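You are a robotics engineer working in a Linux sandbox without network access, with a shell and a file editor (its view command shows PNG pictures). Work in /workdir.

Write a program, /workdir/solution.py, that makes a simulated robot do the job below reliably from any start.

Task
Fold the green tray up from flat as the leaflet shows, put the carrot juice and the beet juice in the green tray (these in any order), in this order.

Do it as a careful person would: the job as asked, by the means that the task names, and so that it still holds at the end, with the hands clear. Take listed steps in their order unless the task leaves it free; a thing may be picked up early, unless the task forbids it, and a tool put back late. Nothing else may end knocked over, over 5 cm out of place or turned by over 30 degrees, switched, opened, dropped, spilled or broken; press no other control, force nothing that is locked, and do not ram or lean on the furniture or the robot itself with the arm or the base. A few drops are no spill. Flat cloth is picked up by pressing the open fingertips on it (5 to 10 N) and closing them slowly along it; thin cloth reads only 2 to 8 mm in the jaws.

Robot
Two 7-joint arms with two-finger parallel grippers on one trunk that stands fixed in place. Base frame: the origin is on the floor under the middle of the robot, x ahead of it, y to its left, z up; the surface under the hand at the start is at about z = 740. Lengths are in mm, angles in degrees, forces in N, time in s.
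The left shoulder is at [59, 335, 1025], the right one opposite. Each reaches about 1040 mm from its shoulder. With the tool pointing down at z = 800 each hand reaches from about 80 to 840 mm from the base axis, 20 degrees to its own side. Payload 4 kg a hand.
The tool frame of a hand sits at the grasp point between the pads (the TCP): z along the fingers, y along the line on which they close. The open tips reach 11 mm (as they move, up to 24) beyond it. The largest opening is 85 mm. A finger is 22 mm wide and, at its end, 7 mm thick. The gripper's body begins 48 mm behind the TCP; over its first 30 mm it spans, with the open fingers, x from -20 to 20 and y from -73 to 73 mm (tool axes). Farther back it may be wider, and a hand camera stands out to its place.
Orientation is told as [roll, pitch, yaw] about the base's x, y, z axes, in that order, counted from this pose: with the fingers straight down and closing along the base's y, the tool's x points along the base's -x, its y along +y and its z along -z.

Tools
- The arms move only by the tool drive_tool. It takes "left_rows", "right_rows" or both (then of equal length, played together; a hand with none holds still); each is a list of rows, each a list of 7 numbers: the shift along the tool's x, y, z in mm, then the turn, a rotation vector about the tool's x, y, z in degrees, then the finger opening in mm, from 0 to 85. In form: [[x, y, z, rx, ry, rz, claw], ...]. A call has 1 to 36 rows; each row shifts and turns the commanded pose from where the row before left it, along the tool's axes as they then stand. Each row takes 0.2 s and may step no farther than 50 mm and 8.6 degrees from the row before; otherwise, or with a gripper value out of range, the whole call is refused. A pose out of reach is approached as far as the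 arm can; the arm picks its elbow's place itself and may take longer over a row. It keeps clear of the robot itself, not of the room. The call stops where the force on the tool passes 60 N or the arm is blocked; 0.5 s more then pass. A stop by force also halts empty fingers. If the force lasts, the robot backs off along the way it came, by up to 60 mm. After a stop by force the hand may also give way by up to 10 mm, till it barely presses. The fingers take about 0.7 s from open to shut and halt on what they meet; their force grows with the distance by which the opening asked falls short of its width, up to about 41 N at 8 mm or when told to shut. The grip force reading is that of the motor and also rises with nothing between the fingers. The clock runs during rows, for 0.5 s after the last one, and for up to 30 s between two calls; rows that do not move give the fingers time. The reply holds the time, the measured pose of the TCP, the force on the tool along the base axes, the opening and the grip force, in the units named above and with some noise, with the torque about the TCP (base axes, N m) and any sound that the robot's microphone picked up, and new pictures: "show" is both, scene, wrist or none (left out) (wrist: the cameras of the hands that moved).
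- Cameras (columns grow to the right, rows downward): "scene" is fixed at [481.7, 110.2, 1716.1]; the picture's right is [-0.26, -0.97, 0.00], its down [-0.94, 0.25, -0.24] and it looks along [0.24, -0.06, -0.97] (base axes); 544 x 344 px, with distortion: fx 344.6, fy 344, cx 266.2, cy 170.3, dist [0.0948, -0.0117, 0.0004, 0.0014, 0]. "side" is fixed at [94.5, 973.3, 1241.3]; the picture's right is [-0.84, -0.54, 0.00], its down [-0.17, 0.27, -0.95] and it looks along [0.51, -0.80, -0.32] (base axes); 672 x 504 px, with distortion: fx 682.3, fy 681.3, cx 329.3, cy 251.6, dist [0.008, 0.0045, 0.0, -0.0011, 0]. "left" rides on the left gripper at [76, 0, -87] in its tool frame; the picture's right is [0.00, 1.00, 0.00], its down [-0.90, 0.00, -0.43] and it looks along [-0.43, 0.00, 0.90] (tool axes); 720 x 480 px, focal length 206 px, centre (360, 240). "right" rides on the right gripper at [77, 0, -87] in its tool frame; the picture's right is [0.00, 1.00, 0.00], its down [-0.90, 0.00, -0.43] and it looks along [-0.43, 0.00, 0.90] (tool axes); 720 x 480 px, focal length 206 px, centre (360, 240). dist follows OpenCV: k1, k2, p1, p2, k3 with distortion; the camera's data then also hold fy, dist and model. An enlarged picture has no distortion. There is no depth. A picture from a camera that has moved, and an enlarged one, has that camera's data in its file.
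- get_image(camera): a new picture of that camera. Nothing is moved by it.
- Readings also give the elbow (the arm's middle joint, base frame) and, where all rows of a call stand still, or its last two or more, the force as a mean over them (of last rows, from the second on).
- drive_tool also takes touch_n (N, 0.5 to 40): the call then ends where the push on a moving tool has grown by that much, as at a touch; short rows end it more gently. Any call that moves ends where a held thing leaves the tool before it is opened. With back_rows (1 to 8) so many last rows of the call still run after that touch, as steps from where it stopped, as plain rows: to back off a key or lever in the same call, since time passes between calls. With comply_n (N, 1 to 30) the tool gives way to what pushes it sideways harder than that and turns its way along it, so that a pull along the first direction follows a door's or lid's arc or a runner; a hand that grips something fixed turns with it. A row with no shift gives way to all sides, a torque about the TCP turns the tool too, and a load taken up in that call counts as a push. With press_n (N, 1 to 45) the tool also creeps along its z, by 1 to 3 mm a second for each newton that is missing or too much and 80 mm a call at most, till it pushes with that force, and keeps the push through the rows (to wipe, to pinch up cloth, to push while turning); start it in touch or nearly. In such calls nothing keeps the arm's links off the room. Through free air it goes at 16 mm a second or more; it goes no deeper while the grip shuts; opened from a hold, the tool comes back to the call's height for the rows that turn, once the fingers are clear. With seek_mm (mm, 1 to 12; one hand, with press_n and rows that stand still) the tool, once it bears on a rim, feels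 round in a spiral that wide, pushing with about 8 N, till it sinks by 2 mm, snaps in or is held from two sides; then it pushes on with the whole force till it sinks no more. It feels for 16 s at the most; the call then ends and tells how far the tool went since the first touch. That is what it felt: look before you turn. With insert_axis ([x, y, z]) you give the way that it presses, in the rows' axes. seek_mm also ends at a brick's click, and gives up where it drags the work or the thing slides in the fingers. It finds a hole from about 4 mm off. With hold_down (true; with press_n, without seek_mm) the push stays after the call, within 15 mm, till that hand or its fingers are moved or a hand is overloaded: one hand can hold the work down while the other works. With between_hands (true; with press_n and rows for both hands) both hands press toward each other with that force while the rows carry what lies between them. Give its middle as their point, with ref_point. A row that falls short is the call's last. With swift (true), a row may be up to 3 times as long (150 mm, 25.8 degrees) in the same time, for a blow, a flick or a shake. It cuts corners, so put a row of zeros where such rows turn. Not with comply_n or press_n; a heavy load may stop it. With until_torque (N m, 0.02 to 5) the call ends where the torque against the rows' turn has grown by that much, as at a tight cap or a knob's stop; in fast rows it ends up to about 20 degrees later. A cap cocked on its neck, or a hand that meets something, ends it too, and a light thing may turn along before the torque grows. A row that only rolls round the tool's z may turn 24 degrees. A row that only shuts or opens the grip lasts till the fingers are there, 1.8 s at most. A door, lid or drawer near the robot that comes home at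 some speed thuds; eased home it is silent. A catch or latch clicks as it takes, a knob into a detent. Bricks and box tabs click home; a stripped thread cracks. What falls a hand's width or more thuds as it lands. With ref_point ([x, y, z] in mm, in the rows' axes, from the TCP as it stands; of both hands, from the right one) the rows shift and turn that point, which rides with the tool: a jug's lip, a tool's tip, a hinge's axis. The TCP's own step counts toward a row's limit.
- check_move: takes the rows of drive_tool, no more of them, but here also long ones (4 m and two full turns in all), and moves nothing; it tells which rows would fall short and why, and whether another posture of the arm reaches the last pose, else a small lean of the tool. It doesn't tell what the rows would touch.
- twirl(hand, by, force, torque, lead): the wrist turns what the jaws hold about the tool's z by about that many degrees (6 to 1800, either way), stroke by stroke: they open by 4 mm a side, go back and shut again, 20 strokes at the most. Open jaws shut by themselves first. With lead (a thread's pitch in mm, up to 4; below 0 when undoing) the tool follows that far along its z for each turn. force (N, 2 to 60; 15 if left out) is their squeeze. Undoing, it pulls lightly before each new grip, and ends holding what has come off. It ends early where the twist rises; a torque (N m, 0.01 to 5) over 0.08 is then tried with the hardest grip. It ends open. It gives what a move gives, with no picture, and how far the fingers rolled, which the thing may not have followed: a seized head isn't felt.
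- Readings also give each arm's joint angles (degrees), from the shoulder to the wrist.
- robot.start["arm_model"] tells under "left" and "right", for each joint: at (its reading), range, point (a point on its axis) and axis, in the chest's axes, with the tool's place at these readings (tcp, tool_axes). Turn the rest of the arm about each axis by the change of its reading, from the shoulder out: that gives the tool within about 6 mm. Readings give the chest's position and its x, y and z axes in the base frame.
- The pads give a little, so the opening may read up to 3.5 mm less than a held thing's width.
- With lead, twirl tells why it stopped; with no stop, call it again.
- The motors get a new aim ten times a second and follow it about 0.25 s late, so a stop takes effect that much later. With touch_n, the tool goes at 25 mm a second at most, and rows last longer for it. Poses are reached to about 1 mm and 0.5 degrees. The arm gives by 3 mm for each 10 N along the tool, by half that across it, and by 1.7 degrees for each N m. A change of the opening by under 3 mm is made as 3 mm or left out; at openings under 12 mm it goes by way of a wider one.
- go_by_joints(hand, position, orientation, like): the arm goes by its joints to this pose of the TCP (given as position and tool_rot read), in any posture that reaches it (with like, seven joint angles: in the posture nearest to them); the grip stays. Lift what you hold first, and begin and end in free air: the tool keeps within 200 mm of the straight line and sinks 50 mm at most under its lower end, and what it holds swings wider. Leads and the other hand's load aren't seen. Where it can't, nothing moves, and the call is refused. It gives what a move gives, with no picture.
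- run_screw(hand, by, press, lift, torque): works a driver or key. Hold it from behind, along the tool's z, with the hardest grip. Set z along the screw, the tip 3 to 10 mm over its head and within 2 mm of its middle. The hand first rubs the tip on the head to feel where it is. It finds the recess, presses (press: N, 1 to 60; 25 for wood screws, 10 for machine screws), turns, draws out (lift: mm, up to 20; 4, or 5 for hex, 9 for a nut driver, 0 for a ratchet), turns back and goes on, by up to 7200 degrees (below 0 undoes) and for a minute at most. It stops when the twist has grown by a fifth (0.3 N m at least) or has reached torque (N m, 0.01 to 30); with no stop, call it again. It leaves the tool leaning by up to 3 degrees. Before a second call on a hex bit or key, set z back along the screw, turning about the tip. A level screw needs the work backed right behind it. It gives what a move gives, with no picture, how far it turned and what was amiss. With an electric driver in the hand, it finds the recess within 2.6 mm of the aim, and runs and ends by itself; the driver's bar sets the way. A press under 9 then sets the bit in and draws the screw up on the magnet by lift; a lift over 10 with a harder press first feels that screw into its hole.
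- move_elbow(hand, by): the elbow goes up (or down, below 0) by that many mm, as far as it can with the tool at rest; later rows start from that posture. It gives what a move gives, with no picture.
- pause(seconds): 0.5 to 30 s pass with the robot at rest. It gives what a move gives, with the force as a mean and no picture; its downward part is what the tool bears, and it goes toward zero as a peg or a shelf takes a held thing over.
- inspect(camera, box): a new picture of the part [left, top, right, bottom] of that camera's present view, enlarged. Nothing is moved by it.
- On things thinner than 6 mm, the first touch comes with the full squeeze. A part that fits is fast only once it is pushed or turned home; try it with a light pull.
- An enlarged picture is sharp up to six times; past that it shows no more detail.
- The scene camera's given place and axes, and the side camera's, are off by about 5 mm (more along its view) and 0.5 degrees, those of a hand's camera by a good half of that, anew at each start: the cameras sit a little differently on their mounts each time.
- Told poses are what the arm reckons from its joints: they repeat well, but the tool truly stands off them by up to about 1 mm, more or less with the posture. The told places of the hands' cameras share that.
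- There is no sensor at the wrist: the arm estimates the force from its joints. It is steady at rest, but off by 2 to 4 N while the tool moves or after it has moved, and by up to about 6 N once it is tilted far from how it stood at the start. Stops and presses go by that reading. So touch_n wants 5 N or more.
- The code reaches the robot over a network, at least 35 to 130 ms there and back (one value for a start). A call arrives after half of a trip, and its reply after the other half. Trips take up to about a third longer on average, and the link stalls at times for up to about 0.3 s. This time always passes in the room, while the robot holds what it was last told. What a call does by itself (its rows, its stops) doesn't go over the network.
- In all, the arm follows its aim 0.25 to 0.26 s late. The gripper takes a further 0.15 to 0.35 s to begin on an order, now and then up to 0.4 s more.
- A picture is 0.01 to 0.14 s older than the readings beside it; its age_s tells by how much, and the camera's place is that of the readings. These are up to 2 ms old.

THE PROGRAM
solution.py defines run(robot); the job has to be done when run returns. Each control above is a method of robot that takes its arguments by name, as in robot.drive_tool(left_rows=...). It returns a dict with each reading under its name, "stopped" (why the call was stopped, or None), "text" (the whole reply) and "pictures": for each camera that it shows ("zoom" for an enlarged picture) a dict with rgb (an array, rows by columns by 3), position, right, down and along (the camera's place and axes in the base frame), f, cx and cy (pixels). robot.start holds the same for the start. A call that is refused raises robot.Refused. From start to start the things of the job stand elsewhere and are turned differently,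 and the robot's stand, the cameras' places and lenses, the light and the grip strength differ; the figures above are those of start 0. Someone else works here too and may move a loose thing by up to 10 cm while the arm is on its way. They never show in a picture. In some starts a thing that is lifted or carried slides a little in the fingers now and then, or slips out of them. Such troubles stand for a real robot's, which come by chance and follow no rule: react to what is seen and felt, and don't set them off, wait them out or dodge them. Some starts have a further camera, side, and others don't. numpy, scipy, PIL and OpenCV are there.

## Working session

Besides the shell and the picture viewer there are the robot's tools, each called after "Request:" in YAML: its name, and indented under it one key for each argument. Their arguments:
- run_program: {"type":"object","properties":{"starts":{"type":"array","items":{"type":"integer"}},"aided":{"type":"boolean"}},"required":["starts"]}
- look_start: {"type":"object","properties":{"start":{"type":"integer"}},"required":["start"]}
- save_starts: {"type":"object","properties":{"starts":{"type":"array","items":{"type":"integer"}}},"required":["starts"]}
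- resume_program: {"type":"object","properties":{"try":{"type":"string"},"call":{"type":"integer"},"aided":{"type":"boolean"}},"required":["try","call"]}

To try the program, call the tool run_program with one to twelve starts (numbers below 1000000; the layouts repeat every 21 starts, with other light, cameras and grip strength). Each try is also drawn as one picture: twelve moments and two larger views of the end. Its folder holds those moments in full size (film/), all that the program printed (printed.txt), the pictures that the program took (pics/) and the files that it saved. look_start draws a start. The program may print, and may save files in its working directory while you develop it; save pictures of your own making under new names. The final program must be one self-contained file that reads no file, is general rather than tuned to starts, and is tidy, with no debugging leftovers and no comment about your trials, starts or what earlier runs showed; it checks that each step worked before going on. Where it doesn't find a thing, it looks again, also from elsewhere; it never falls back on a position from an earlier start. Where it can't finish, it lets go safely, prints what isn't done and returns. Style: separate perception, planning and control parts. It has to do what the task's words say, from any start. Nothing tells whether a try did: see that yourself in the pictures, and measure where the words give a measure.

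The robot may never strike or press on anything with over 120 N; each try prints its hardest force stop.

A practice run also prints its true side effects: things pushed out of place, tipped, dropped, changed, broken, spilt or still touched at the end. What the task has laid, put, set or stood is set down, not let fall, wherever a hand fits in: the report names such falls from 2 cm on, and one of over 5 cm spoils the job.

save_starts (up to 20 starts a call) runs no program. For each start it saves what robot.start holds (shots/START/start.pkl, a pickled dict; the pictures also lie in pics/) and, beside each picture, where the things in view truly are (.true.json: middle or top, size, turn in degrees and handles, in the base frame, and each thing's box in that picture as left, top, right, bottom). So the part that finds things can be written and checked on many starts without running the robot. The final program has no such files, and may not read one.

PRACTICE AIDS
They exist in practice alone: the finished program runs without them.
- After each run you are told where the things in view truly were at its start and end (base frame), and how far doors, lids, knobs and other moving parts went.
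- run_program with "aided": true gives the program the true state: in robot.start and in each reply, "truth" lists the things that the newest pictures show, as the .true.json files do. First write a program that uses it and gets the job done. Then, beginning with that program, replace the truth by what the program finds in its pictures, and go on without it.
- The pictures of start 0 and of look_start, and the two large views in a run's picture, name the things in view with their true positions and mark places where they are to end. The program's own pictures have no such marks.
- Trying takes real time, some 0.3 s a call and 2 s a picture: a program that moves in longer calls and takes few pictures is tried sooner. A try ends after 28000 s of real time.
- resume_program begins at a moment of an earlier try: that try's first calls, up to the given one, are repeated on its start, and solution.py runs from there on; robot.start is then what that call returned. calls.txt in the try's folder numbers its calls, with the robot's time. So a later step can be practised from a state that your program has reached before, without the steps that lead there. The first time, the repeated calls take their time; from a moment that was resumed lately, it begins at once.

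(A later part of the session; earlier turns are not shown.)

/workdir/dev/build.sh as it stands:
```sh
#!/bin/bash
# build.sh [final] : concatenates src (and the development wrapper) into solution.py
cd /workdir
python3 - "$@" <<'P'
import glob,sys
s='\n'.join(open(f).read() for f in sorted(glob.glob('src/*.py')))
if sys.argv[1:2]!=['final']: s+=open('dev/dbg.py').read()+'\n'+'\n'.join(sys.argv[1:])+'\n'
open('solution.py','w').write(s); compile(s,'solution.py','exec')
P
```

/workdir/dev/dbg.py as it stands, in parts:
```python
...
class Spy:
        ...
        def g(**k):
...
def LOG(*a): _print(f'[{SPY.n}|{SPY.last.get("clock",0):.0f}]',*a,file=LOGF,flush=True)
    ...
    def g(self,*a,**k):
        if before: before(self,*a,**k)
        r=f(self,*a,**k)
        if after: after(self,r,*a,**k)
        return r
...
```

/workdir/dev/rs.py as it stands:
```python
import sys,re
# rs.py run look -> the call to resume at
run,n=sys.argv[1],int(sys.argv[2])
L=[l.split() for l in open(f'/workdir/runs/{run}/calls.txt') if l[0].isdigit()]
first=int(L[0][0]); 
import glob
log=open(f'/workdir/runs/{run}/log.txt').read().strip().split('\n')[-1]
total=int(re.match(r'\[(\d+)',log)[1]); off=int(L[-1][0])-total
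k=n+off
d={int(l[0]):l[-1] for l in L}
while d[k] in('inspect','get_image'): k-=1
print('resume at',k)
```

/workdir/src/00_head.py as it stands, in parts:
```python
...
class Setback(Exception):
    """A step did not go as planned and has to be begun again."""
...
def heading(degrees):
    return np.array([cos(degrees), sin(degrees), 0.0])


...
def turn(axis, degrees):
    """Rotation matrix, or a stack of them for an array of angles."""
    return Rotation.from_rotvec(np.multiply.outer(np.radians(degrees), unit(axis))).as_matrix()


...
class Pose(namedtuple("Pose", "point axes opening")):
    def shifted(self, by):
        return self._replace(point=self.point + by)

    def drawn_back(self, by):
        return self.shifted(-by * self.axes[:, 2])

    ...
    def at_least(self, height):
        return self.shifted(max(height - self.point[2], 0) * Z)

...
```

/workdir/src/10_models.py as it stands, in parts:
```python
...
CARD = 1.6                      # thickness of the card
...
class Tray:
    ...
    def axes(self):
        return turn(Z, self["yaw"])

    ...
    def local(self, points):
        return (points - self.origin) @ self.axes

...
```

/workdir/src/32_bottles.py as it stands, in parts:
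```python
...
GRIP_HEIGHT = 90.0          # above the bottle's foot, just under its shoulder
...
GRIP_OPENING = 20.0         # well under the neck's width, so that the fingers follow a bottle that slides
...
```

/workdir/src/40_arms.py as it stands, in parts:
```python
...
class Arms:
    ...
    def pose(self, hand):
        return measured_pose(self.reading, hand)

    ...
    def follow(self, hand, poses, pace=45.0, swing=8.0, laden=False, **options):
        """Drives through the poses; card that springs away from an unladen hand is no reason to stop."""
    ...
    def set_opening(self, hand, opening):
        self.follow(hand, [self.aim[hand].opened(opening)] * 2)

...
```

Request:
run_program:
  starts: [70018,70011,120,101,103,106,30,105]
  aided: true

```text
start 70018: the program ran to its end; ended at 716 s after 376 calls; force stops 0; side effects: none; picture: runs/074_start70018/film.png
truly, at the start (base frame, mm): green tray middle [451.0, -17.0, 741.0], turned -35.0 degrees; carrot juice middle [553.0, 92.0, 806.0], turned -153.0 degrees; green tray inside top [454.0, -14.0, 742.0], turned -35.0 degrees; beet juice middle [662.0, -4.0, 806.0], turned -166.0 degrees; green tray right front ear middle [497.0, -148.0, 741.0], turned to -0.0 degrees (shut 90.0, open 0.0); green tray right wall top middle [570.0, -101.0, 741.0], turned to -0.0 degrees (shut 90.0, open 0.0); green tray right inner wall middle [593.0, -117.0, 741.0], turned to -0.0 degrees (shut 90.0, open 0.0); green tray right outer wall middle [547.0, -85.0, 741.0], turned to 0.0 degrees (shut 90.0, open 0.0); green tray front wall middle [404.0, -84.0, 741.0], turned to -0.0 degrees (shut 90.0, open 0.0); green tray left back ear middle [406.0, 113.0, 741.0], turned to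 0.0 degrees (shut 90.0, open 0.0); green tray right back ear middle [590.0, -17.0, 741.0], turned to 0.0 degrees (shut 90.0, open 0.0); green tray back wall middle [499.0, 50.0, 741.0], turned to -0.0 degrees (shut 90.0, open 0.0); juicing bowl middle [721.0, -311.0, 776.0], turned 45.0 degrees; card tray leaflet middle [786.0, 167.0, 873.0], turned -51.0 degrees; green tray left outer wall middle [356.0, 50.0, 741.0], turned to 0.0 degrees (shut 90.0, open 0.0); green tray left wall top middle [333.0, 66.0, 741.0], turned to -0.0 degrees (shut 90.0, open 0.0)
truly, at the end (base frame, mm): green tray middle [413.0, -120.0, 741.0], turned -55.0 degrees; carrot juice middle [386.0, -82.0, 808.0], turned -153.0 degrees; green tray inside top [416.0, -118.0, 742.0], turned -55.0 degrees; beet juice middle [437.0, -159.0, 808.0], turned -170.0 degrees; green tray right wall top middle [464.0, -193.0, 793.0], turned to 88.7 degrees (shut 90.0, open 0.0); green tray right front ear middle [438.0, -211.0, 766.0], turned to 89.5 degrees (shut 90.0, open 0.0); green tray right outer wall middle [465.0, -195.0, 767.0], turned to 89.5 degrees (shut 90.0, open 0.0); green tray right inner wall middle [462.0, -191.0, 768.0], turned to 90.5 degrees (shut 90.0, open 0.0); green tray right back ear middle [489.0, -175.0, 765.0], turned to 89.5 degrees (shut 90.0, open 0.0); green tray front wall middle [367.0, -153.0, 767.0], turned to 89.4 degrees (shut 90.0, open 0.0); green tray back wall middle [458.0, -88.0, 767.0], turned to 90.6 degrees (shut 90.0, open 0.0); green tray left wall top middle [362.0, -48.0, 793.0], turned to 88.5 degrees (shut 90.0, open 0.0); green tray left front ear middle [336.0, -66.0, 766.0], turned to 89.5 degrees (shut 90.0, open 0.0); green tray left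 inner wall middle [364.0, -50.0, 768.0], turned to 90.7 degrees (shut 90.0, open 0.0); green tray left outer wall middle [361.0, -46.0, 767.0], turned to 89.5 degrees (shut 90.0, open 0.0); green tray left back ear middle [388.0, -30.0, 765.0], turned to 89.5 degrees (shut 90.0, open 0.0)
truly, parts that move: green tray right front ear turns from 90 (shut) to 0 (open) degrees: -0 at the start, -75.7 to 169.8 on the way, 89.5 at the end; green tray right wall top turns from 90 (shut) to 0 (open) degrees: -0 at the start, -0 to 104.1 on the way, 88.7 at the end; green tray right inner wall turns from 90 (shut) to 0 (open) degrees: -0 at the start, -0 to 105.7 on the way, 90.5 at the end; green tray right outer wall turns from 90 (shut) to 0 (open) degrees: 0 at the start, 0 to 90.5 on the way, 89.5 at the end; green tray front wall turns from 90 (shut) to 0 (open) degrees: -0 at the start, -0 to 164.6 on the way, 89.4 at the end; green tray left back ear turns from 90 (shut) to 0 (open) degrees: 0 at the start, -76.5 to 160.9 on the way, 89.5 at the end; green tray right back ear turns from 90 (shut) to 0 (open) degrees: 0 at the start, -76.5 to 172 on the way, 89.5 at the end; green tray back wall turns from 90 (shut) to 0 (open) degrees: -0 at the start, -0 to 165 on the way, 90.6 at the end
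The tray is folded and holds both juices.

start 70011: the program ran to its end; ended at 722 s after 415 calls; force stops 0; side effects: none; picture: runs/074_start70011/film.png
truly, at the start (base frame, mm): green tray middle [672.0, 78.0, 741.0], turned -97.0 degrees; carrot juice middle [849.0, 94.0, 806.0], turned -85.0 degrees; green tray inside top [675.0, 77.0, 742.0], turned -97.0 degrees; beet juice middle [840.0, -119.0, 806.0], turned -163.0 degrees; green tray left front ear middle [605.0, 200.0, 741.0], turned to -0.0 degrees (shut 90.0, open 0.0); green tray front wall middle [590.0, 88.0, 741.0], turned to -0.0 degrees (shut 90.0, open 0.0); green tray left wall top middle [689.0, 222.0, 741.0], turned to -0.0 degrees (shut 90.0, open 0.0); green tray left inner wall middle [692.0, 250.0, 741.0], turned to -0.0 degrees (shut 90.0, open 0.0); green tray left outer wall middle [686.0, 194.0, 741.0], turned to 0.0 degrees (shut 90.0, open 0.0); juicing bowl middle [640.0, -279.0, 776.0], turned 0.0 degrees; green tray right front ear middle [578.0, -24.0, 741.0], turned to -0.0 degrees (shut 90.0, open 0.0); wiper cage middle [575.0, -413.0, 765.0], turned -90.0 degrees; green tray right inner wall middle [651.0, -94.0, 741.0], turned to -0.0 degrees (shut 90.0, open 0.0); green tray left back ear middle [765.0, 180.0, 741.0], turned to 0.0 degrees (shut 90.0, open 0.0); green tray right wall top middle [654.0, -66.0, 741.0], turned to -0.0 degrees (shut 90.0, open 0.0); green tray right outer wall middle [657.0, -38.0, 741.0], turned to 0.0 degrees (shut 90.0, open 0.0)
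truly, at the end (base frame, mm): green tray middle [559.0, 102.0, 741.0], turned -96.0 degrees; carrot juice middle [565.0, 150.0, 808.0], turned -86.0 degrees; green tray inside top [563.0, 101.0, 742.0], turned -96.0 degrees; beet juice middle [553.0, 55.0, 808.0], turned -163.0 degrees; green tray left wall top middle [569.0, 190.0, 793.0], turned to 88.7 degrees (shut 90.0, open 0.0); wiper cage middle [575.0, -413.0, 765.0], turned -90.0 degrees; green tray left front ear middle [537.0, 193.0, 766.0], turned to 89.5 degrees (shut 90.0, open 0.0); green tray left outer wall middle [569.0, 192.0, 767.0], turned to 89.5 degrees (shut 90.0, open 0.0); green tray left inner wall middle [568.0, 187.0, 768.0], turned to 90.5 degrees (shut 90.0, open 0.0); green tray left back ear middle [600.0, 187.0, 766.0], turned to 89.5 degrees (shut 90.0, open 0.0); green tray front wall middle [503.0, 108.0, 767.0], turned to 89.4 degrees (shut 90.0, open 0.0); juicing bowl middle [640.0, -279.0, 776.0], turned 0.0 degrees; cone strainer middle [706.0, -412.0, 768.0], turned -90.0 degrees; green tray back wall middle [615.0, 96.0, 767.0], turned to 89.4 degrees (shut 90.0, open 0.0); green tray right wall top middle [550.0, 14.0, 793.0], turned to 88.5 degrees (shut 90.0, open 0.0); green tray right front ear middle [518.0, 17.0, 766.0], turned to 89.5 degrees (shut 90.0, open 0.0)
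truly, parts that move: green tray left front ear turns from 90 (shut) to 0 (open) degrees: -0 at the start, -75.2 to 161.6 on the way, 89.5 at the end; green tray front wall turns from 90 (shut) to 0 (open) degrees: -0 at the start, -0 to 164.5 on the way, 89.4 at the end; green tray left wall top turns from 90 (shut) to 0 (open) degrees: -0 at the start, -0 to 102.6 on the way, 88.7 at the end; green tray left inner wall turns from 90 (shut) to 0 (open) degrees: -0 at the start, -0 to 105.5 on the way, 90.5 at the end; green tray left outer wall turns from 90 (shut) to 0 (open) degrees: 0 at the start, 0 to 90.1 on the way, 89.5 at the end; green tray right front ear turns from 90 (shut) to 0 (open) degrees: -0 at the start, -75.2 to 164.8 on the way, 89.5 at the end; green tray right inner wall turns from 90 (shut) to 0 (open) degrees: -0 at the start, -0 to 106.8 on the way, 90.7 at the end; green tray left back ear turns from 90 (shut) to 0 (open) degrees: 0 at the start, -74.8 to 160.5 on the way, 89.5 at the end
The tray is folded and holds both juices.

start 120: the program ran to its end; ended at 747 s after 427 calls; force stops 0; side effects: none; picture: runs/074_start120/film.png
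truly, at the start (base frame, mm): green tray middle [667.0, -54.0, 741.0], turned -99.0 degrees; carrot juice middle [908.0, 96.0, 806.0], turned -71.0 degrees; green tray inside top [671.0, -54.0, 742.0], turned -99.0 degrees; beet juice middle [894.0, -10.0, 806.0], turned 97.0 degrees; green tray right front ear middle [569.0, -152.0, 741.0], turned to -0.0 degrees (shut 90.0, open 0.0); green tray right inner wall middle [639.0, -225.0, 741.0], turned to -0.0 degrees (shut 90.0, open 0.0); green tray left front ear middle [606.0, 71.0, 741.0], turned to -0.0 degrees (shut 90.0, open 0.0); green tray right wall top middle [643.0, -197.0, 741.0], turned to -0.0 degrees (shut 90.0, open 0.0); green tray right outer wall middle [648.0, -169.0, 741.0], turned to 0.0 degrees (shut 90.0, open 0.0); green tray left inner wall middle [695.0, 117.0, 741.0], turned to -0.0 degrees (shut 90.0, open 0.0); juicing bowl middle [690.0, -379.0, 776.0], turned 0.0 degrees; green tray left wall top middle [691.0, 90.0, 741.0], turned to -0.0 degrees (shut 90.0, open 0.0); green tray left outer wall middle [686.0, 62.0, 741.0], turned to 0.0 degrees (shut 90.0, open 0.0); green tray front wall middle [586.0, -40.0, 741.0], turned to -0.0 degrees (shut 90.0, open 0.0); wiper cage middle [625.0, -513.0, 765.0], turned -90.0 degrees; green tray right back ear middle [728.0, -178.0, 741.0], turned to 0.0 degrees (shut 90.0, open 0.0)
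truly, at the end (base frame, mm): green tray middle [601.0, -28.0, 741.0], turned -89.0 degrees; carrot juice middle [586.0, -77.0, 808.0], turned -71.0 degrees; green tray inside top [605.0, -28.0, 742.0], turned -89.0 degrees; beet juice middle [600.0, 20.0, 808.0], turned 97.0 degrees; green tray right wall top middle [603.0, -117.0, 793.0], turned to 88.6 degrees (shut 90.0, open 0.0); green tray right front ear middle [571.0, -117.0, 766.0], turned to 89.5 degrees (shut 90.0, open 0.0); wiper cage middle [625.0, -513.0, 765.0], turned -90.0 degrees; green tray right outer wall middle [603.0, -119.0, 767.0], turned to 89.5 degrees (shut 90.0, open 0.0); green tray right inner wall middle [603.0, -114.0, 768.0], turned to 90.6 degrees (shut 90.0, open 0.0); juicing bowl middle [690.0, -379.0, 776.0], turned 0.0 degrees; green tray left wall top middle [600.0, 61.0, 793.0], turned to 88.6 degrees (shut 90.0, open 0.0); green tray right back ear middle [634.0, -116.0, 765.0], turned to 89.5 degrees (shut 90.0, open 0.0); green tray left front ear middle [568.0, 60.0, 766.0], turned to 89.5 degrees (shut 90.0, open 0.0); green tray left outer wall middle [600.0, 63.0, 767.0], turned to 89.5 degrees (shut 90.0, open 0.0); green tray front wall middle [545.0, -29.0, 767.0], turned to 89.4 degrees (shut 90.0, open 0.0); green tray left inner wall middle [600.0, 58.0, 768.0], turned to 90.6 degrees (shut 90.0, open 0.0)
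truly, parts that move: green tray right front ear turns from 90 (shut) to 0 (open) degrees: -0 at the start, -76.8 to 168.8 on the way, 89.5 at the end; green tray right inner wall turns from 90 (shut) to 0 (open) degrees: -0 at the start, -0 to 106 on the way, 90.6 at the end; green tray left front ear turns from 90 (shut) to 0 (open) degrees: -0 at the start, -76.8 to 159.7 on the way, 89.5 at the end; green tray right wall top turns from 90 (shut) to 0 (open) degrees: -0 at the start, -0 to 104.2 on the way, 88.6 at the end; green tray right outer wall turns from 90 (shut) to 0 (open) degrees: 0 at the start, 0 to 90.5 on the way, 89.5 at the end; green tray left inner wall turns from 90 (shut) to 0 (open) degrees: -0 at the start, -1 to 95.4 on the way, 90.6 at the end; green tray left wall top turns from 90 (shut) to 0 (open) degrees: -0 at the start, -0.6 to 102.6 on the way, 88.6 at the end; green tray left outer wall turns from 90 (shut) to 0 (open) degrees: 0 at the start, 0 to 90.5 on the way, 89.5 at the end
The tray is folded and holds both juices.

start 101: the program ran to its end; ended at 594 s after 365 calls; force stops 0; side effects: none; picture: runs/074_start101/film.png
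truly, at the start (base frame, mm): green tray middle [592.0, -10.0, 741.0], turned -93.0 degrees; carrot juice middle [741.0, 69.0, 806.0], turned 62.0 degrees; green tray inside top [596.0, -10.0, 742.0], turned -93.0 degrees; beet juice middle [837.0, -1.0, 806.0], turned -142.0 degrees; green tray right inner wall middle [582.0, -183.0, 741.0], turned to -0.0 degrees (shut 90.0, open 0.0); green tray right front ear middle [505.0, -118.0, 741.0], turned to -0.0 degrees (shut 90.0, open 0.0); green tray right wall top middle [584.0, -155.0, 741.0], turned to -0.0 degrees (shut 90.0, open 0.0); green tray right outer wall middle [585.0, -127.0, 741.0], turned to 0.0 degrees (shut 90.0, open 0.0); green tray left front ear middle [518.0, 107.0, 741.0], turned to -0.0 degrees (shut 90.0, open 0.0); green tray left inner wall middle [601.0, 163.0, 741.0], turned to -0.0 degrees (shut 90.0, open 0.0); green tray right back ear middle [666.0, -127.0, 741.0], turned to -0.0 degrees (shut 90.0, open 0.0); green tray left wall top middle [600.0, 135.0, 741.0], turned to -0.0 degrees (shut 90.0, open 0.0); green tray left outer wall middle [598.0, 107.0, 741.0], turned to 0.0 degrees (shut 90.0, open 0.0); green tray front wall middle [510.0, -5.0, 741.0], turned to -0.0 degrees (shut 90.0, open 0.0); green tray left back ear middle [678.0, 98.0, 741.0], turned to 0.0 degrees (shut 90.0, open 0.0); green tray back wall middle [674.0, -14.0, 741.0], turned to -0.0 degrees (shut 90.0, open 0.0)
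truly, at the end (base frame, mm): green tray middle [567.0, -53.0, 741.0], turned -84.0 degrees; carrot juice middle [562.0, -8.0, 808.0], turned 62.0 degrees; green tray inside top [571.0, -52.0, 742.0], turned -84.0 degrees; beet juice middle [570.0, -96.0, 808.0], turned -142.0 degrees; green tray right wall top middle [576.0, -141.0, 793.0], turned to 89.0 degrees (shut 90.0, open 0.0); green tray right front ear middle [544.0, -144.0, 766.0], turned to 89.5 degrees (shut 90.0, open 0.0); green tray right outer wall middle [576.0, -143.0, 767.0], turned to 89.5 degrees (shut 90.0, open 0.0); green tray right inner wall middle [576.0, -138.0, 767.0], turned to 90.2 degrees (shut 90.0, open 0.0); green tray right back ear middle [608.0, -138.0, 766.0], turned to 89.5 degrees (shut 90.0, open 0.0); green tray front wall middle [511.0, -58.0, 767.0], turned to 89.4 degrees (shut 90.0, open 0.0); green tray left wall top middle [558.0, 36.0, 793.0], turned to 88.6 degrees (shut 90.0, open 0.0); green tray left front ear middle [527.0, 32.0, 766.0], turned to 89.5 degrees (shut 90.0, open 0.0); green tray left outer wall middle [558.0, 38.0, 767.0], turned to 89.5 degrees (shut 90.0, open 0.0); green tray left inner wall middle [558.0, 33.0, 768.0], turned to 90.6 degrees (shut 90.0, open 0.0); green tray left back ear middle [590.0, 39.0, 766.0], turned to 89.5 degrees (shut 90.0, open 0.0); green tray back wall middle [623.0, -47.0, 767.0], turned to 89.4 degrees (shut 90.0, open 0.0)
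truly, parts that move: green tray right inner wall turns from 90 (shut) to 0 (open) degrees: -0 at the start, -0 to 103.6 on the way, 90.2 at the end; green tray right front ear turns from 90 (shut) to 0 (open) degrees: -0 at the start, -76.2 to 172 on the way, 89.5 at the end; green tray right wall top turns from 90 (shut) to 0 (open) degrees: -0 at the start, -0 to 104 on the way, 89 at the end; green tray right outer wall turns from 90 (shut) to 0 (open) degrees: 0 at the start, 0 to 90.5 on the way, 89.5 at the end; green tray left front ear turns from 90 (shut) to 0 (open) degrees: -0 at the start, -76.2 to 163.5 on the way, 89.5 at the end; green tray left inner wall turns from 90 (shut) to 0 (open) degrees: -0 at the start, -0 to 106.2 on the way, 90.6 at the end; green tray right back ear turns from 90 (shut) to 0 (open) degrees: -0 at the start, -74.9 to 172 on the way, 89.5 at the end; green tray left wall top turns from 90 (shut) to 0 (open) degrees: -0 at the start, -0 to 103.3 on the way, 88.6 at the end
The tray is folded and holds both juices.

start 103: the program ran to its end; ended at 749 s after 440 calls; force stops 0; side effects: none; picture: runs/074_start103/film.png
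truly, at the start (base frame, mm): green tray middle [642.0, -21.0, 741.0], turned 90.0 degrees; carrot juice middle [868.0, 172.0, 806.0], turned 3.0 degrees; green tray inside top [638.0, -21.0, 742.0], turned 90.0 degrees; beet juice middle [873.0, -134.0, 806.0], turned -173.0 degrees; green tray right back ear middle [562.0, 92.0, 741.0], turned to -0.0 degrees (shut 90.0, open 0.0); green tray right inner wall middle [642.0, 152.0, 741.0], turned to -0.0 degrees (shut 90.0, open 0.0); green tray right wall top middle [642.0, 124.0, 741.0], turned to -0.0 degrees (shut 90.0, open 0.0); green tray right outer wall middle [642.0, 96.0, 741.0], turned to 0.0 degrees (shut 90.0, open 0.0); green tray left back ear middle [561.0, -134.0, 741.0], turned to 0.0 degrees (shut 90.0, open 0.0); green tray left inner wall middle [641.0, -194.0, 741.0], turned to -0.0 degrees (shut 90.0, open 0.0); green tray left wall top middle [641.0, -167.0, 741.0], turned to -0.0 degrees (shut 90.0, open 0.0); green tray left outer wall middle [641.0, -138.0, 741.0], turned to 0.0 degrees (shut 90.0, open 0.0); wiper cage middle [625.0, -413.0, 765.0], turned -90.0 degrees; juicing bowl middle [690.0, -279.0, 776.0], turned 0.0 degrees; green tray back wall middle [560.0, -21.0, 741.0], turned to -0.0 degrees (shut 90.0, open 0.0); green tray right front ear middle [723.0, 91.0, 741.0], turned to -0.0 degrees (shut 90.0, open 0.0)
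truly, at the end (base frame, mm): green tray middle [617.0, 26.0, 741.0], turned 84.0 degrees; carrot juice middle [621.0, 69.0, 808.0], turned 3.0 degrees; green tray inside top [613.0, 27.0, 742.0], turned 84.0 degrees; beet juice middle [613.0, -20.0, 808.0], turned -168.0 degrees; wiper cage middle [625.0, -413.0, 765.0], turned -90.0 degrees; green tray right back ear middle [595.0, 118.0, 766.0], turned to 89.5 degrees (shut 90.0, open 0.0); green tray right wall top middle [627.0, 115.0, 793.0], turned to 88.4 degrees (shut 90.0, open 0.0); juicing bowl middle [690.0, -279.0, 776.0], turned 0.0 degrees; green tray right outer wall middle [627.0, 117.0, 767.0], turned to 89.5 degrees (shut 90.0, open 0.0); green tray right inner wall middle [627.0, 112.0, 768.0], turned to 90.8 degrees (shut 90.0, open 0.0); green tray left wall top middle [608.0, -62.0, 793.0], turned to 88.7 degrees (shut 90.0, open 0.0); green tray left back ear middle [576.0, -58.0, 766.0], turned to 89.5 degrees (shut 90.0, open 0.0); green tray left outer wall middle [607.0, -64.0, 767.0], turned to 89.5 degrees (shut 90.0, open 0.0); green tray right front ear middle [658.0, 111.0, 766.0], turned to 89.5 degrees (shut 90.0, open 0.0); green tray back wall middle [561.0, 32.0, 767.0], turned to 89.4 degrees (shut 90.0, open 0.0); green tray left inner wall middle [608.0, -59.0, 768.0], turned to 90.5 degrees (shut 90.0, open 0.0)
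truly, parts that move: green tray right back ear turns from 90 (shut) to 0 (open) degrees: -0 at the start, -75.7 to 161.2 on the way, 89.5 at the end; green tray right inner wall turns from 90 (shut) to 0 (open) degrees: -0 at the start, -0 to 106.6 on the way, 90.8 at the end; green tray right wall top turns from 90 (shut) to 0 (open) degrees: -0 at the start, -0 to 102.5 on the way, 88.4 at the end; green tray right outer wall turns from 90 (shut) to 0 (open) degrees: 0 at the start, 0 to 90.5 on the way, 89.5 at the end; green tray left back ear turns from 90 (shut) to 0 (open) degrees: 0 at the start, -75.7 to 172 on the way, 89.5 at the end; green tray left inner wall turns from 90 (shut) to 0 (open) degrees: -0 at the start, -0 to 106.9 on the way, 90.5 at the end; green tray left wall top turns from 90 (shut) to 0 (open) degrees: -0 at the start, -0 to 102.6 on the way, 88.7 at the end; green tray left outer wall turns from 90 (shut) to 0 (open) degrees: 0 at the start, 0 to 90.5 on the way, 89.5 at the end
The tray is folded and holds both juices.

start 106: the program ran to its end; ended at 712 s after 399 calls; force stops 0; side effects: none; picture: runs/074_start106/film.png
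truly, at the start (base frame, mm): green tray middle [674.0, -51.0, 741.0], turned -76.0 degrees; carrot juice middle [856.0, 5.0, 806.0], turned 82.0 degrees; green tray inside top [678.0, -50.0, 742.0], turned -76.0 degrees; beet juice middle [811.0, -260.0, 806.0], turned 156.0 degrees; green tray left inner wall middle [633.0, 117.0, 741.0], turned to -0.0 degrees (shut 90.0, open 0.0); green tray left front ear middle [569.0, 40.0, 741.0], turned to -0.0 degrees (shut 90.0, open 0.0); green tray left wall top middle [640.0, 90.0, 741.0], turned to -0.0 degrees (shut 90.0, open 0.0); green tray left outer wall middle [647.0, 63.0, 741.0], turned to 0.0 degrees (shut 90.0, open 0.0); green tray right front ear middle [623.0, -179.0, 741.0], turned to -0.0 degrees (shut 90.0, open 0.0); juicing bowl middle [640.0, -379.0, 776.0], turned 0.0 degrees; green tray left back ear middle [726.0, 78.0, 741.0], turned to 0.0 degrees (shut 90.0, open 0.0); green tray front wall middle [594.0, -70.0, 741.0], turned to -0.0 degrees (shut 90.0, open 0.0); green tray right wall top middle [709.0, -192.0, 741.0], turned to -0.0 degrees (shut 90.0, open 0.0); green tray right inner wall middle [715.0, -219.0, 741.0], turned to -0.0 degrees (shut 90.0, open 0.0); green tray right outer wall middle [702.0, -164.0, 741.0], turned to 0.0 degrees (shut 90.0, open 0.0); wiper cage middle [575.0, -513.0, 765.0], turned -90.0 degrees
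truly, at the end (base frame, mm): green tray middle [587.0, -6.0, 741.0], turned -75.0 degrees; carrot juice middle [599.0, -52.0, 808.0], turned 82.0 degrees; green tray inside top [591.0, -5.0, 742.0], turned -75.0 degrees; beet juice middle [574.0, 42.0, 808.0], turned 155.0 degrees; wiper cage middle [575.0, -513.0, 765.0], turned -90.0 degrees; juicing bowl middle [640.0, -379.0, 776.0], turned 0.0 degrees; green tray left wall top middle [564.0, 80.0, 793.0], turned to 88.4 degrees (shut 90.0, open 0.0); green tray right front ear middle [579.0, -100.0, 766.0], turned to 89.5 degrees (shut 90.0, open 0.0); green tray left front ear middle [533.0, 71.0, 766.0], turned to 89.5 degrees (shut 90.0, open 0.0); green tray right wall top middle [609.0, -92.0, 793.0], turned to 88.8 degrees (shut 90.0, open 0.0); green tray left outer wall middle [563.0, 82.0, 767.0], turned to 89.5 degrees (shut 90.0, open 0.0); green tray left inner wall middle [565.0, 77.0, 768.0], turned to 90.8 degrees (shut 90.0, open 0.0); green tray left back ear middle [595.0, 88.0, 766.0], turned to 89.5 degrees (shut 90.0, open 0.0); green tray right outer wall middle [610.0, -94.0, 767.0], turned to 89.5 degrees (shut 90.0, open 0.0); green tray right inner wall middle [609.0, -89.0, 767.0], turned to 90.4 degrees (shut 90.0, open 0.0); green tray front wall middle [532.0, -21.0, 767.0], turned to 89.4 degrees (shut 90.0, open 0.0)
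truly, parts that move: green tray left inner wall turns from 90 (shut) to 0 (open) degrees: -0 at the start, -0.9 to 106.2 on the way, 90.8 at the end; green tray left front ear turns from 90 (shut) to 0 (open) degrees: -0 at the start, -76.2 to 160.5 on the way, 89.5 at the end; green tray left wall top turns from 90 (shut) to 0 (open) degrees: -0 at the start, -0.5 to 101.8 on the way, 88.4 at the end; green tray left outer wall turns from 90 (shut) to 0 (open) degrees: 0 at the start, 0 to 90.2 on the way, 89.5 at the end; green tray right front ear turns from 90 (shut) to 0 (open) degrees: -0 at the start, -76.2 to 171.2 on the way, 89.5 at the end; green tray left back ear turns from 90 (shut) to 0 (open) degrees: 0 at the start, -74.2 to 160.6 on the way, 89.5 at the end; green tray front wall turns from 90 (shut) to 0 (open) degrees: -0 at the start, -0 to 164.9 on the way, 89.4 at the end; green tray right wall top turns from 90 (shut) to 0 (open) degrees: -0 at the start, -0 to 103.4 on the way, 88.8 at the end
The tray is folded and holds both juices.

start 30: the program ran to its end; ended at 658 s after 379 calls; force stops 0; side effects: none; picture: runs/074_start30/film.png
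truly, at the start (base frame, mm): green tray middle [646.0, 15.0, 741.0], turned -101.0 degrees; carrot juice middle [848.0, -140.0, 806.0], turned 119.0 degrees; green tray inside top [650.0, 14.0, 742.0], turned -101.0 degrees; beet juice middle [875.0, 93.0, 806.0], turned 85.0 degrees; green tray right inner wall middle [612.0, -155.0, 741.0], turned to -0.0 degrees (shut 90.0, open 0.0); green tray right front ear middle [545.0, -79.0, 741.0], turned to -0.0 degrees (shut 90.0, open 0.0); green tray right wall top middle [617.0, -127.0, 741.0], turned to -0.0 degrees (shut 90.0, open 0.0); green tray right outer wall middle [623.0, -100.0, 741.0], turned to 0.0 degrees (shut 90.0, open 0.0); green tray left front ear middle [590.0, 142.0, 741.0], turned to -0.0 degrees (shut 90.0, open 0.0); juicing bowl middle [690.0, -279.0, 776.0], turned 0.0 degrees; green tray right back ear middle [703.0, -111.0, 741.0], turned to 0.0 degrees (shut 90.0, open 0.0); green tray left inner wall middle [681.0, 185.0, 741.0], turned to -0.0 degrees (shut 90.0, open 0.0); green tray left wall top middle [675.0, 158.0, 741.0], turned to -0.0 degrees (shut 90.0, open 0.0); green tray left outer wall middle [669.0, 130.0, 741.0], turned to 0.0 degrees (shut 90.0, open 0.0); wiper cage middle [625.0, -413.0, 765.0], turned -90.0 degrees; green tray front wall middle [566.0, 31.0, 741.0], turned to -0.0 degrees (shut 90.0, open 0.0)
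truly, at the end (base frame, mm): green tray middle [604.0, 67.0, 741.0], turned -93.0 degrees; carrot juice middle [606.0, 113.0, 808.0], turned 89.0 degrees; green tray inside top [608.0, 67.0, 742.0], turned -93.0 degrees; beet juice middle [603.0, 19.0, 808.0], turned 85.0 degrees; wiper cage middle [625.0, -413.0, 765.0], turned -90.0 degrees; green tray left wall top middle [609.0, 156.0, 793.0], turned to 88.4 degrees (shut 90.0, open 0.0); green tray left front ear middle [577.0, 157.0, 766.0], turned to 89.5 degrees (shut 90.0, open 0.0); green tray left outer wall middle [609.0, 158.0, 767.0], turned to 89.5 degrees (shut 90.0, open 0.0); green tray left inner wall middle [609.0, 153.0, 768.0], turned to 90.8 degrees (shut 90.0, open 0.0); green tray left back ear middle [641.0, 154.0, 766.0], turned to 89.5 degrees (shut 90.0, open 0.0); green tray front wall middle [548.0, 70.0, 767.0], turned to 89.4 degrees (shut 90.0, open 0.0); juicing bowl middle [690.0, -279.0, 776.0], turned 0.0 degrees; green tray right wall top middle [600.0, -22.0, 793.0], turned to 89.0 degrees (shut 90.0, open 0.0); green tray right front ear middle [568.0, -20.0, 766.0], turned to 89.5 degrees (shut 90.0, open 0.0); cone strainer middle [756.0, -412.0, 768.0], turned -90.0 degrees; green tray right outer wall middle [599.0, -24.0, 767.0], turned to 89.5 degrees (shut 90.0, open 0.0)
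truly, parts that move: green tray right inner wall turns from 90 (shut) to 0 (open) degrees: -0 at the start, -0 to 105.1 on the way, 90.2 at the end; green tray right front ear turns from 90 (shut) to 0 (open) degrees: -0 at the start, -76.3 to 168.4 on the way, 89.5 at the end; green tray right wall top turns from 90 (shut) to 0 (open) degrees: -0 at the start, -0 to 103.4 on the way, 89 at the end; green tray right outer wall turns from 90 (shut) to 0 (open) degrees: 0 at the start, 0 to 90.5 on the way, 89.5 at the end; green tray left front ear turns from 90 (shut) to 0 (open) degrees: -0 at the start, -76.3 to 161.4 on the way, 89.5 at the end; green tray right back ear turns from 90 (shut) to 0 (open) degrees: 0 at the start, -73.9 to 168.6 on the way, 89.5 at the end; green tray left inner wall turns from 90 (shut) to 0 (open) degrees: -0 at the start, -0.5 to 106.6 on the way, 90.8 at the end; green tray left wall top turns from 90 (shut) to 0 (open) degrees: -0 at the start, -0.1 to 103.3 on the way, 88.4 at the end
The tray is folded and holds both juices.

start 105: the program ran to its end; ended at 757 s after 408 calls; force stops 0; side effects: none; picture: runs/074_start105/film.png
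truly, at the start (base frame, mm): green tray middle [631.0, 41.0, 741.0], turned -64.0 degrees; carrot juice middle [831.0, 12.0, 806.0], turned -10.0 degrees; green tray inside top [635.0, 43.0, 742.0], turned -64.0 degrees; beet juice middle [784.0, -115.0, 807.0], turned -164.0 degrees; green tray left inner wall middle [556.0, 197.0, 741.0], turned to -0.0 degrees (shut 90.0, open 0.0); green tray left wall top middle [568.0, 172.0, 741.0], turned to -0.0 degrees (shut 90.0, open 0.0); green tray left outer wall middle [580.0, 147.0, 741.0], turned to 0.0 degrees (shut 90.0, open 0.0); green tray left front ear middle [510.0, 108.0, 741.0], turned to -0.0 degrees (shut 90.0, open 0.0); juicing bowl middle [640.0, -229.0, 776.0], turned 0.0 degrees; green tray left back ear middle [654.0, 178.0, 741.0], turned to 0.0 degrees (shut 90.0, open 0.0); wiper cage middle [575.0, -363.0, 765.0], turned -90.0 degrees; green tray right front ear middle [608.0, -95.0, 741.0], turned to -0.0 degrees (shut 90.0, open 0.0); green tray front wall middle [557.0, 6.0, 741.0], turned to -0.0 degrees (shut 90.0, open 0.0); green tray right inner wall middle [706.0, -115.0, 741.0], turned to -0.0 degrees (shut 90.0, open 0.0); green tray right wall top middle [694.0, -90.0, 741.0], turned to -0.0 degrees (shut 90.0, open 0.0); green tray right outer wall middle [682.0, -64.0, 741.0], turned to 0.0 degrees (shut 90.0, open 0.0)
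truly, at the end (base frame, mm): green tray middle [553.0, 85.0, 741.0], turned -85.0 degrees; carrot juice middle [551.0, 134.0, 808.0], turned -10.0 degrees; green tray inside top [557.0, 86.0, 742.0], turned -85.0 degrees; beet juice middle [561.0, 36.0, 808.0], turned -166.0 degrees; wiper cage middle [575.0, -363.0, 765.0], turned -90.0 degrees; green tray left wall top middle [545.0, 174.0, 793.0], turned to 88.8 degrees (shut 90.0, open 0.0); green tray left front ear middle [513.0, 171.0, 766.0], turned to 89.5 degrees (shut 90.0, open 0.0); green tray left outer wall middle [545.0, 176.0, 767.0], turned to 89.5 degrees (shut 90.0, open 0.0); green tray left inner wall middle [545.0, 171.0, 767.0], turned to 90.4 degrees (shut 90.0, open 0.0); green tray left back ear middle [577.0, 177.0, 766.0], turned to 89.5 degrees (shut 90.0, open 0.0); green tray front wall middle [497.0, 80.0, 767.0], turned to 89.4 degrees (shut 90.0, open 0.0); juicing bowl middle [640.0, -229.0, 776.0], turned 0.0 degrees; cone strainer middle [706.0, -362.0, 768.0], turned -90.0 degrees; green tray back wall middle [609.0, 91.0, 767.0], turned to 89.4 degrees (shut 90.0, open 0.0); motor base middle [615.0, -602.0, 822.0], turned -90.0 degrees; green tray right wall top middle [562.0, -3.0, 793.0], turned to 88.7 degrees (shut 90.0, open 0.0)
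truly, parts that move: green tray left inner wall turns from 90 (shut) to 0 (open) degrees: -0 at the start, -0 to 104.8 on the way, 90.4 at the end; green tray left wall top turns from 90 (shut) to 0 (open) degrees: -0 at the start, -0 to 103.2 on the way, 88.8 at the end; green tray left outer wall turns from 90 (shut) to 0 (open) degrees: 0 at the start, 0 to 90.5 on the way, 89.5 at the end; green tray left front ear turns from 90 (shut) to 0 (open) degrees: -0 at the start, -76.1 to 162.5 on the way, 89.5 at the end; green tray left back ear turns from 90 (shut) to 0 (open) degrees: 0 at the start, -74.7 to 163.8 on the way, 89.5 at the end; green tray right front ear turns from 90 (shut) to 0 (open) degrees: -0 at the start, -76.1 to 166.3 on the way, 89.5 at the end; green tray front wall turns from 90 (shut) to 0 (open) degrees: -0 at the start, -0 to 164.8 on the way, 89.4 at the end; green tray right inner wall turns from 90 (shut) to 0 (open) degrees: -0 at the start, -0 to 106.7 on the way, 90.5 at the end
The tray is folded and holds both juices.
```

```bash
cd /workdir && for d in runs/074_*; do echo "== $d"; grep -E " grip | held | feel |PRINT|STOP|REFUSED| placed" $d/log.txt | grep -v "held thing left" | cut -c1-110 | sed 's/^\[[0-9]*|[0-9]*\] *//; s/  */ /g' | tr '\n' ';'; echo; done; cmp solution.py dev/final_063.py | head -1; diff -r dev/old/src_063 src
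```

```text
== runs/074_start101
feel False -8.3 [0.8, 0.4, 1.2];grip 49.2 43.6;held [ 0.8 -2. -0.2] 0 49.2;feel True 0.3 [1.6, 1.6, -2.9];placed [-47. -0. 1.6];feel False -8.3 [-1.9, 0.1, -0.6];grip 49.2 44.3;held [ 0.6 1.2 -0.5] 0 49.2;feel True 0.8 [-2.9, 1.1, -2.9];placed [47. -0. 1.6];PRINT The tray is folded and holds both juices.;
== runs/074_start103
feel False -7.6 [0.2, 0.6, -0.1];grip 49.6 22.7;held [ 0. 0. -3.6] 0 49.6;feel True 3.0 [0.5, 1.0, 1.0];placed [-47. -0. 1.6];feel False -7.7 [0.0, -0.8, -1.9];grip 49.6 23.2;held [ 1.6 -1. -2. ] 0 49.6;feel True 1.0 [0.6, -0.4, -1.7];placed [47. 0. 1.6];PRINT The tray is folded and holds both juices.;
== runs/074_start105
feel False -8.0 [-1.9, -4.4, 1.6];grip 50.0 19.4;held [ 2.1 -1.5 -0.3] 0 50.0;feel True 1.1 [-0.3, -3.5, -3.3];placed [47. -0. 1.6];feel False -8.2 [-2.9, 0.7, -0.4];grip 49.6 19.6;held [ 1.8 0. -1.8] 0 49.6;feel True 0.6 [-1.9, 0.9, -2.1];placed [-47. -0. 1.6];PRINT The tray is folded and holds both juices.;
== runs/074_start106
feel False -8.2 [-1.8, 1.4, 0.2];grip 49.7 27.4;held [-0.2 1.4 -0.6] 0 49.7;feel True 0.5 [0.4, 0.9, -1.4];placed [47. -0. 1.6];feel False -8.8 [-2.0, 0.9, 0.1];grip 49.7 27.5;held [ 0.5 -0.3 0.1] 0 49.7;feel True 1.7 [-2.8, 0.5, -2.0];placed [-47. -0. 1.6];PRINT The tray is folded and holds both juices.;
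== runs/074_start120
feel False -7.3 [-0.3, -0.6, -0.2];grip 48.8 45.2;held [ 0.4 0.5 -2.3] 0 48.8;feel True 0.4 [-0.6, -0.5, -0.4];placed [-47. -0. 1.6];feel False -8.5 [-1.6, 2.7, 0.3];grip 49.2 44.7;held [ 1.8 0. -1.6] 0 49.2;feel True 0.2 [0.2, 1.1, -0.1];placed [ 47. -14. 1.6];PRINT The tray is folded and holds both juices.;
== runs/074_start30
feel False -8.7 [1.0, 0.2, 0.4];grip 49.0 44.3;held [ 1.2 0.3 -0.3] 0 49.0;feel True 0.2 [1.5, 0.6, -0.7];placed [47. -0. 1.6];feel False -8.7 [2.4, -1.3, 0.0];grip 49.0 40.3;held [1. 0.7 0.1] 1 49.0;feel True -0.2 [2.1, 0.2, -0.5];placed [-47. 0. 1.6];PRINT The tray is folded and holds both juices.;
== runs/074_start70011
feel False -8.3 [-1.7, 1.8, 1.4];grip 48.7 28.5;held [ 0.1 2. -0.4] 0 48.7;feel True 0.5 [-1.8, 0.4, -1.2];placed [-47. -0. 1.6];feel False -8.0 [-3.0, -5.1, -0.1];grip 49.1 27.7;held [ 0.7 1.5 -1.5] 0 49.1;feel True 0.6 [-2.1, -2.8, -2.9];placed [47. -0. 1.6];PRINT The tray is folded and holds both juices.;
== runs/074_start70018
feel False -8.8 [3.0, -2.7, 2.6];grip 49.6 33.9;held [0.8 0.2 0.2] 0 49.6;feel True 0.0 [2.1, -2.2, -1.4];placed [-47. -0. 1.6];feel False -8.9 [1.9, -3.7, 2.3];grip 49.6 33.8;held [-0.2 0.3 -0.4] 0 49.6;feel True 0.0 [-0.5, -1.1, -2.1];placed [47. -0. 1.6];PRINT The tray is folded and holds both juices.;
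solution.py dev/final_063.py differ: byte 64809, line 1410
diff -r dev/old/src_063/32_bottles.py src/32_bottles.py
6c6,7
< GRIP_OPENING, RELEASE_OPENING = 2 * BOTTLE_RADIUS - 9, 72.0
---
> GRIP_OPENING = 20.0         # well under the neck's width, so that the fingers follow a bottle that slides
> RELEASE_OPENING = 72.0
66,67c67,68
<     """The lowest level way from start to end that takes the hand and its bottle clear of things."""
<     for height in (78, 115, 160):
---
>     """The lowest level way from start to end that clears things, and the tray even if the bottle slides to its cap."""
>     for height in (WALL + 45, 125, 160):
69c70
<         way = stacked([ends[0].towards(ends[1], share) for share in np.linspace(0, 1, 12)])
---
>         way = stacked([ends[0].towards(ends[1], share) for share in np.linspace(0, 1, 12)]).opened(2 * BOTTLE_RADIUS)
diff -r dev/old/src_063/50_job.py src/50_job.py
199c199,202
<         return GRIP_OPENING + 2.5 < self.arms.pose(hand).opening < 2 * BOTTLE_RADIUS + 6
---
>         return GRIP_OPENING + 6 < self.arms.pose(hand).opening < 2 * BOTTLE_RADIUS + 6
> 
>     def holding_body(self, hand):
>         return abs(self.arms.pose(hand).opening - 2 * BOTTLE_RADIUS) < 5
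217c220
<             if not self.holding_bottle(hand):
---
>             if not self.holding_body(hand):
268c271
<         if height > 35:
---
>         if height > (35 if self.holding_body(hand) else 62):    # a bottle that has slid hangs lower
```

```bash
cd /workdir && tail -22 runs/074_start70018/log.txt | cut -c1-150; ls runs/074_start70018/*.pkl | tail -22 | xargs -n1 basename | tr '\n' ' '; echo; tail -16 runs/074_start101/log.txt | cut -c1-150;  ls runs/074_start101/*.pkl | tail -20 | xargs -n1 basename | tr '\n' ' '; grep -n -A22 "^def folding_steps" src/30_steps.py; cat dev/e_top.py
```

```text
[313|610]   STOP stopped in row 2 (left hand): the held thing left the tool; the commanded pose is now the 
[317|621] pick carrot Grasp(hand='right', angle=np.float64(300.0), lean=np.float64(45.0), camera=1)
[327|638]  feel False -8.8 [3.0, -2.7, 2.6]
[328|640]  grip 49.6 33.9
[332|645]  bottle carrot False [384.4 -80.9 902.5]  like 0.00 [-0.6  1.1] 0
[332|645]  tray 0.77 [ 411.6 -119.2  -54.9] err[-1.4  0.8  0.1]
[334|645]  held [0.8 0.2 0.2] 0 49.6
[336|652]  feel True 0.0 [2.1, -2.2, -1.4]
[338|655]  placed [-47.   -0.    1.6]
[342|661]  bottle carrot False [384.6 -80.7 807.6]  like 0.27 [-1.4  1.3] 0
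[346|669] pick beet Grasp(hand='right', angle=np.float64(285.0), lean=np.float64(45.0), camera=1)
[356|683]  feel False -8.9 [1.9, -3.7, 2.3]
[357|685]  grip 49.6 33.8
[361|690]  bottle beet False [ 439.1 -157.7  902.5]  like 0.00 [ 0.1 -0.7] 0
[363|690]  held [-0.2  0.3 -0.4] 0 49.6
[365|696]  feel True 0.0 [-0.5, -1.1, -2.1]
[367|700]  placed [47.  -0.   1.6]
[371|706]  bottle beet True [ 435.5 -158.3  807.6]  like 0.50 [-1.5  0.7] 0
[371|706]  tray 0.78 [ 412.1 -118.9  -54.9] err[-0.9  1.1  0.1]
[375|714]  tray 0.67 [ 412.2 -119.   -54.9] err[-0.8  1.   0.1]
[375|714] PRINT The tray is folded and holds both juices.
[376|714] end [ 412.2 -119.   -54.9] err[-0.8  1.   0.1] FW=88/89 BW=88/91 LFE=90/90 LBE=90/90 LOW=90/90 LWT=87/88 LIW=92/91 RFE=90/90 RBE=90/90 ROW=9
look_310_tray.pkl look_317_bottle.pkl look_317_tray.pkl look_322_bottle.pkl look_325_bottle.pkl look_332_bottle.pkl look_332_tray.pkl look_334_held.pkl look_342_bottle.pkl look_342_tray.pkl look_346_bottle.pkl look_346_tray.pkl look_351_bottle.pkl look_354_bottle.pkl look_361_bottle.pkl look_361_tray.pkl look_363_held.pkl look_371_bottle.pkl look_371_tray.pkl look_375_bottle.pkl look_375_tray.pkl table.pkl 
[331|540]  held [ 0.8 -2.  -0.2] 0 49.2
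[333|546]  feel True 0.3 [1.6, 1.6, -2.9]
[335|549]  placed [-47.   -0.    1.6]
[339|556]  bottle carrot True [559.7  -7.3 807.8]  like 0.58 [-2.3  0.7] 0
[339|556] pick beet Grasp(hand='right', angle=np.float64(240.0), lean=np.float64(45.0), camera=1)
[349|570]  feel False -8.3 [-1.9, 0.1, -0.6]
[350|572]  grip 49.2 44.3
[354|578]  bottle beet False [573.2 -99.8 902.7]  like 0.00 [ 0.2 -1.8] 0
[354|578]  tray 0.85 [564.6 -51.2 -84.9] err[-2.4  1.8 -0.9]
[356|578]  held [ 0.6  1.2 -0.5] 0 49.2
[358|584]  feel True 0.8 [-2.9, 1.1, -2.9]
[360|587]  placed [47.  -0.   1.6]
[364|593]  bottle beet True [569.1 -95.  807.8]  like 0.48 [-0.9  1. ] 0
[364|593]  tray 0.75 [568.7 -52.5 -84.3] err[ 1.7  0.5 -0.3]
[364|593] PRINT The tray is folded and holds both juices.
[365|593] end [568.7 -52.5 -84.3] err[ 1.7  0.5 -0.3] FW=88/89 BW=88/89 LFE=90/90 LBE=90/90 LOW=90/90 LWT=87/89 LIW=92/91 RFE=90/90 RBE=90/90 ROW=90/9
look_276_tray.pkl look_296_tray.pkl look_308_tray.pkl look_314_bottle.pkl look_314_tray.pkl look_319_bottle.pkl look_322_bottle.pkl look_329_bottle.pkl look_329_tray.pkl look_331_held.pkl look_339_bottle.pkl look_339_tray.pkl look_344_bottle.pkl look_347_bottle.pkl look_354_bottle.pkl look_354_tray.pkl look_356_held.pkl look_364_bottle.pkl look_364_tray.pkl table.pkl 270:def folding_steps():
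271-    """The leaflet's order: long walls, ears, then the ends."""
272-    steps = [RaiseWall(side) for side in (-1, 1)] + [TurnEar(end, side) for end in (1, -1) for side in (-1, 1)]
273-    for end in (-1, 1):
274-        roll = RollEnd(end)
275-        steps += [*roll.needs, roll, SeatEnd(end)]
276-    return steps
def EDIT(s):
    a=s.arms; e=s.eyes; s.clear_hands(); j='beet'; b=e.bottles[j]
    g=choose_grasp(b,e.tray,e.obstacles(but=j),[])[1]; s.pick_up(j,g); p=a.aim[g.hand]
    rim=b.foot-24*V; R=turn(U,28)
    a.follow(g.hand,[Pose(rim+R@(p.point-rim)+2*Z,R@p.axes,p.opening)],8,4); a.set_opening(g.hand,85); a.follow(g.hand,[a.aim[g.hand].drawn_back(120)],20)
    a.robot.pause(seconds=6); LOG('toppled')
```

```bash
cd /workdir && cat > dev/e_slid.py <<'E'
SAVE=True
def EDIT(s):
    a=s.arms; pu=s.pick_up; sd=s.set_down; n=[0]; m=[0]
    def pick(j,g):
        pu(j,g); n[0]+=1
        if n[0] in SLID:
            a.set_opening(g.hand,64); a.follow(g.hand,[a.aim[g.hand].shifted(SLID[n[0]]*Z)],15); a.set_opening(g.hand,GRIP_OPENING); LOG('regripped',a.pose(g.hand).opening)
    def drop(hand,pose):
        m[0]+=1
        if m[0] not in TOPPLE: return sd(hand,pose)
        t=s.eyes.tray; (u,v),ang=TOPPLE[m[0]]; su=np.sign(t.local(pose.point)[0])
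        d=t.axes@(heading(ang)*[su,1,0]); foot=t.origin+t.axes@[su*u,v,CARD]
        p=pose._replace(point=foot+GRIP_HEIGHT*Z)
        a.follow(hand,[p.at_least(a.aim[hand].point[2]),p.shifted(3*Z)],20)
        rim=foot+24*d; R=turn(np.cross(Z,d),28)
        a.follow(hand,[Pose(rim+R@(p.point-rim)+2*Z,R@p.axes,p.opening)],8,4); a.set_opening(hand,85); a.follow(hand,[a.aim[hand].drawn_back(120)],20)
        a.robot.pause(seconds=3); LOG('toppled'); raise Setback('harness topple')
    s.pick_up=pick; s.set_down=drop
E
python3 dev/rs.py 074_start101 314; python3 dev/rs.py 074_start70018 317
dev/build.sh "$(cat dev/e_slid.py)" "RESUME=('074_start101/look_314_tray.pkl',99); SLID={1:40,2:26}; TOPPLE={}"
```

```text
resume at 313
resume at 316
```

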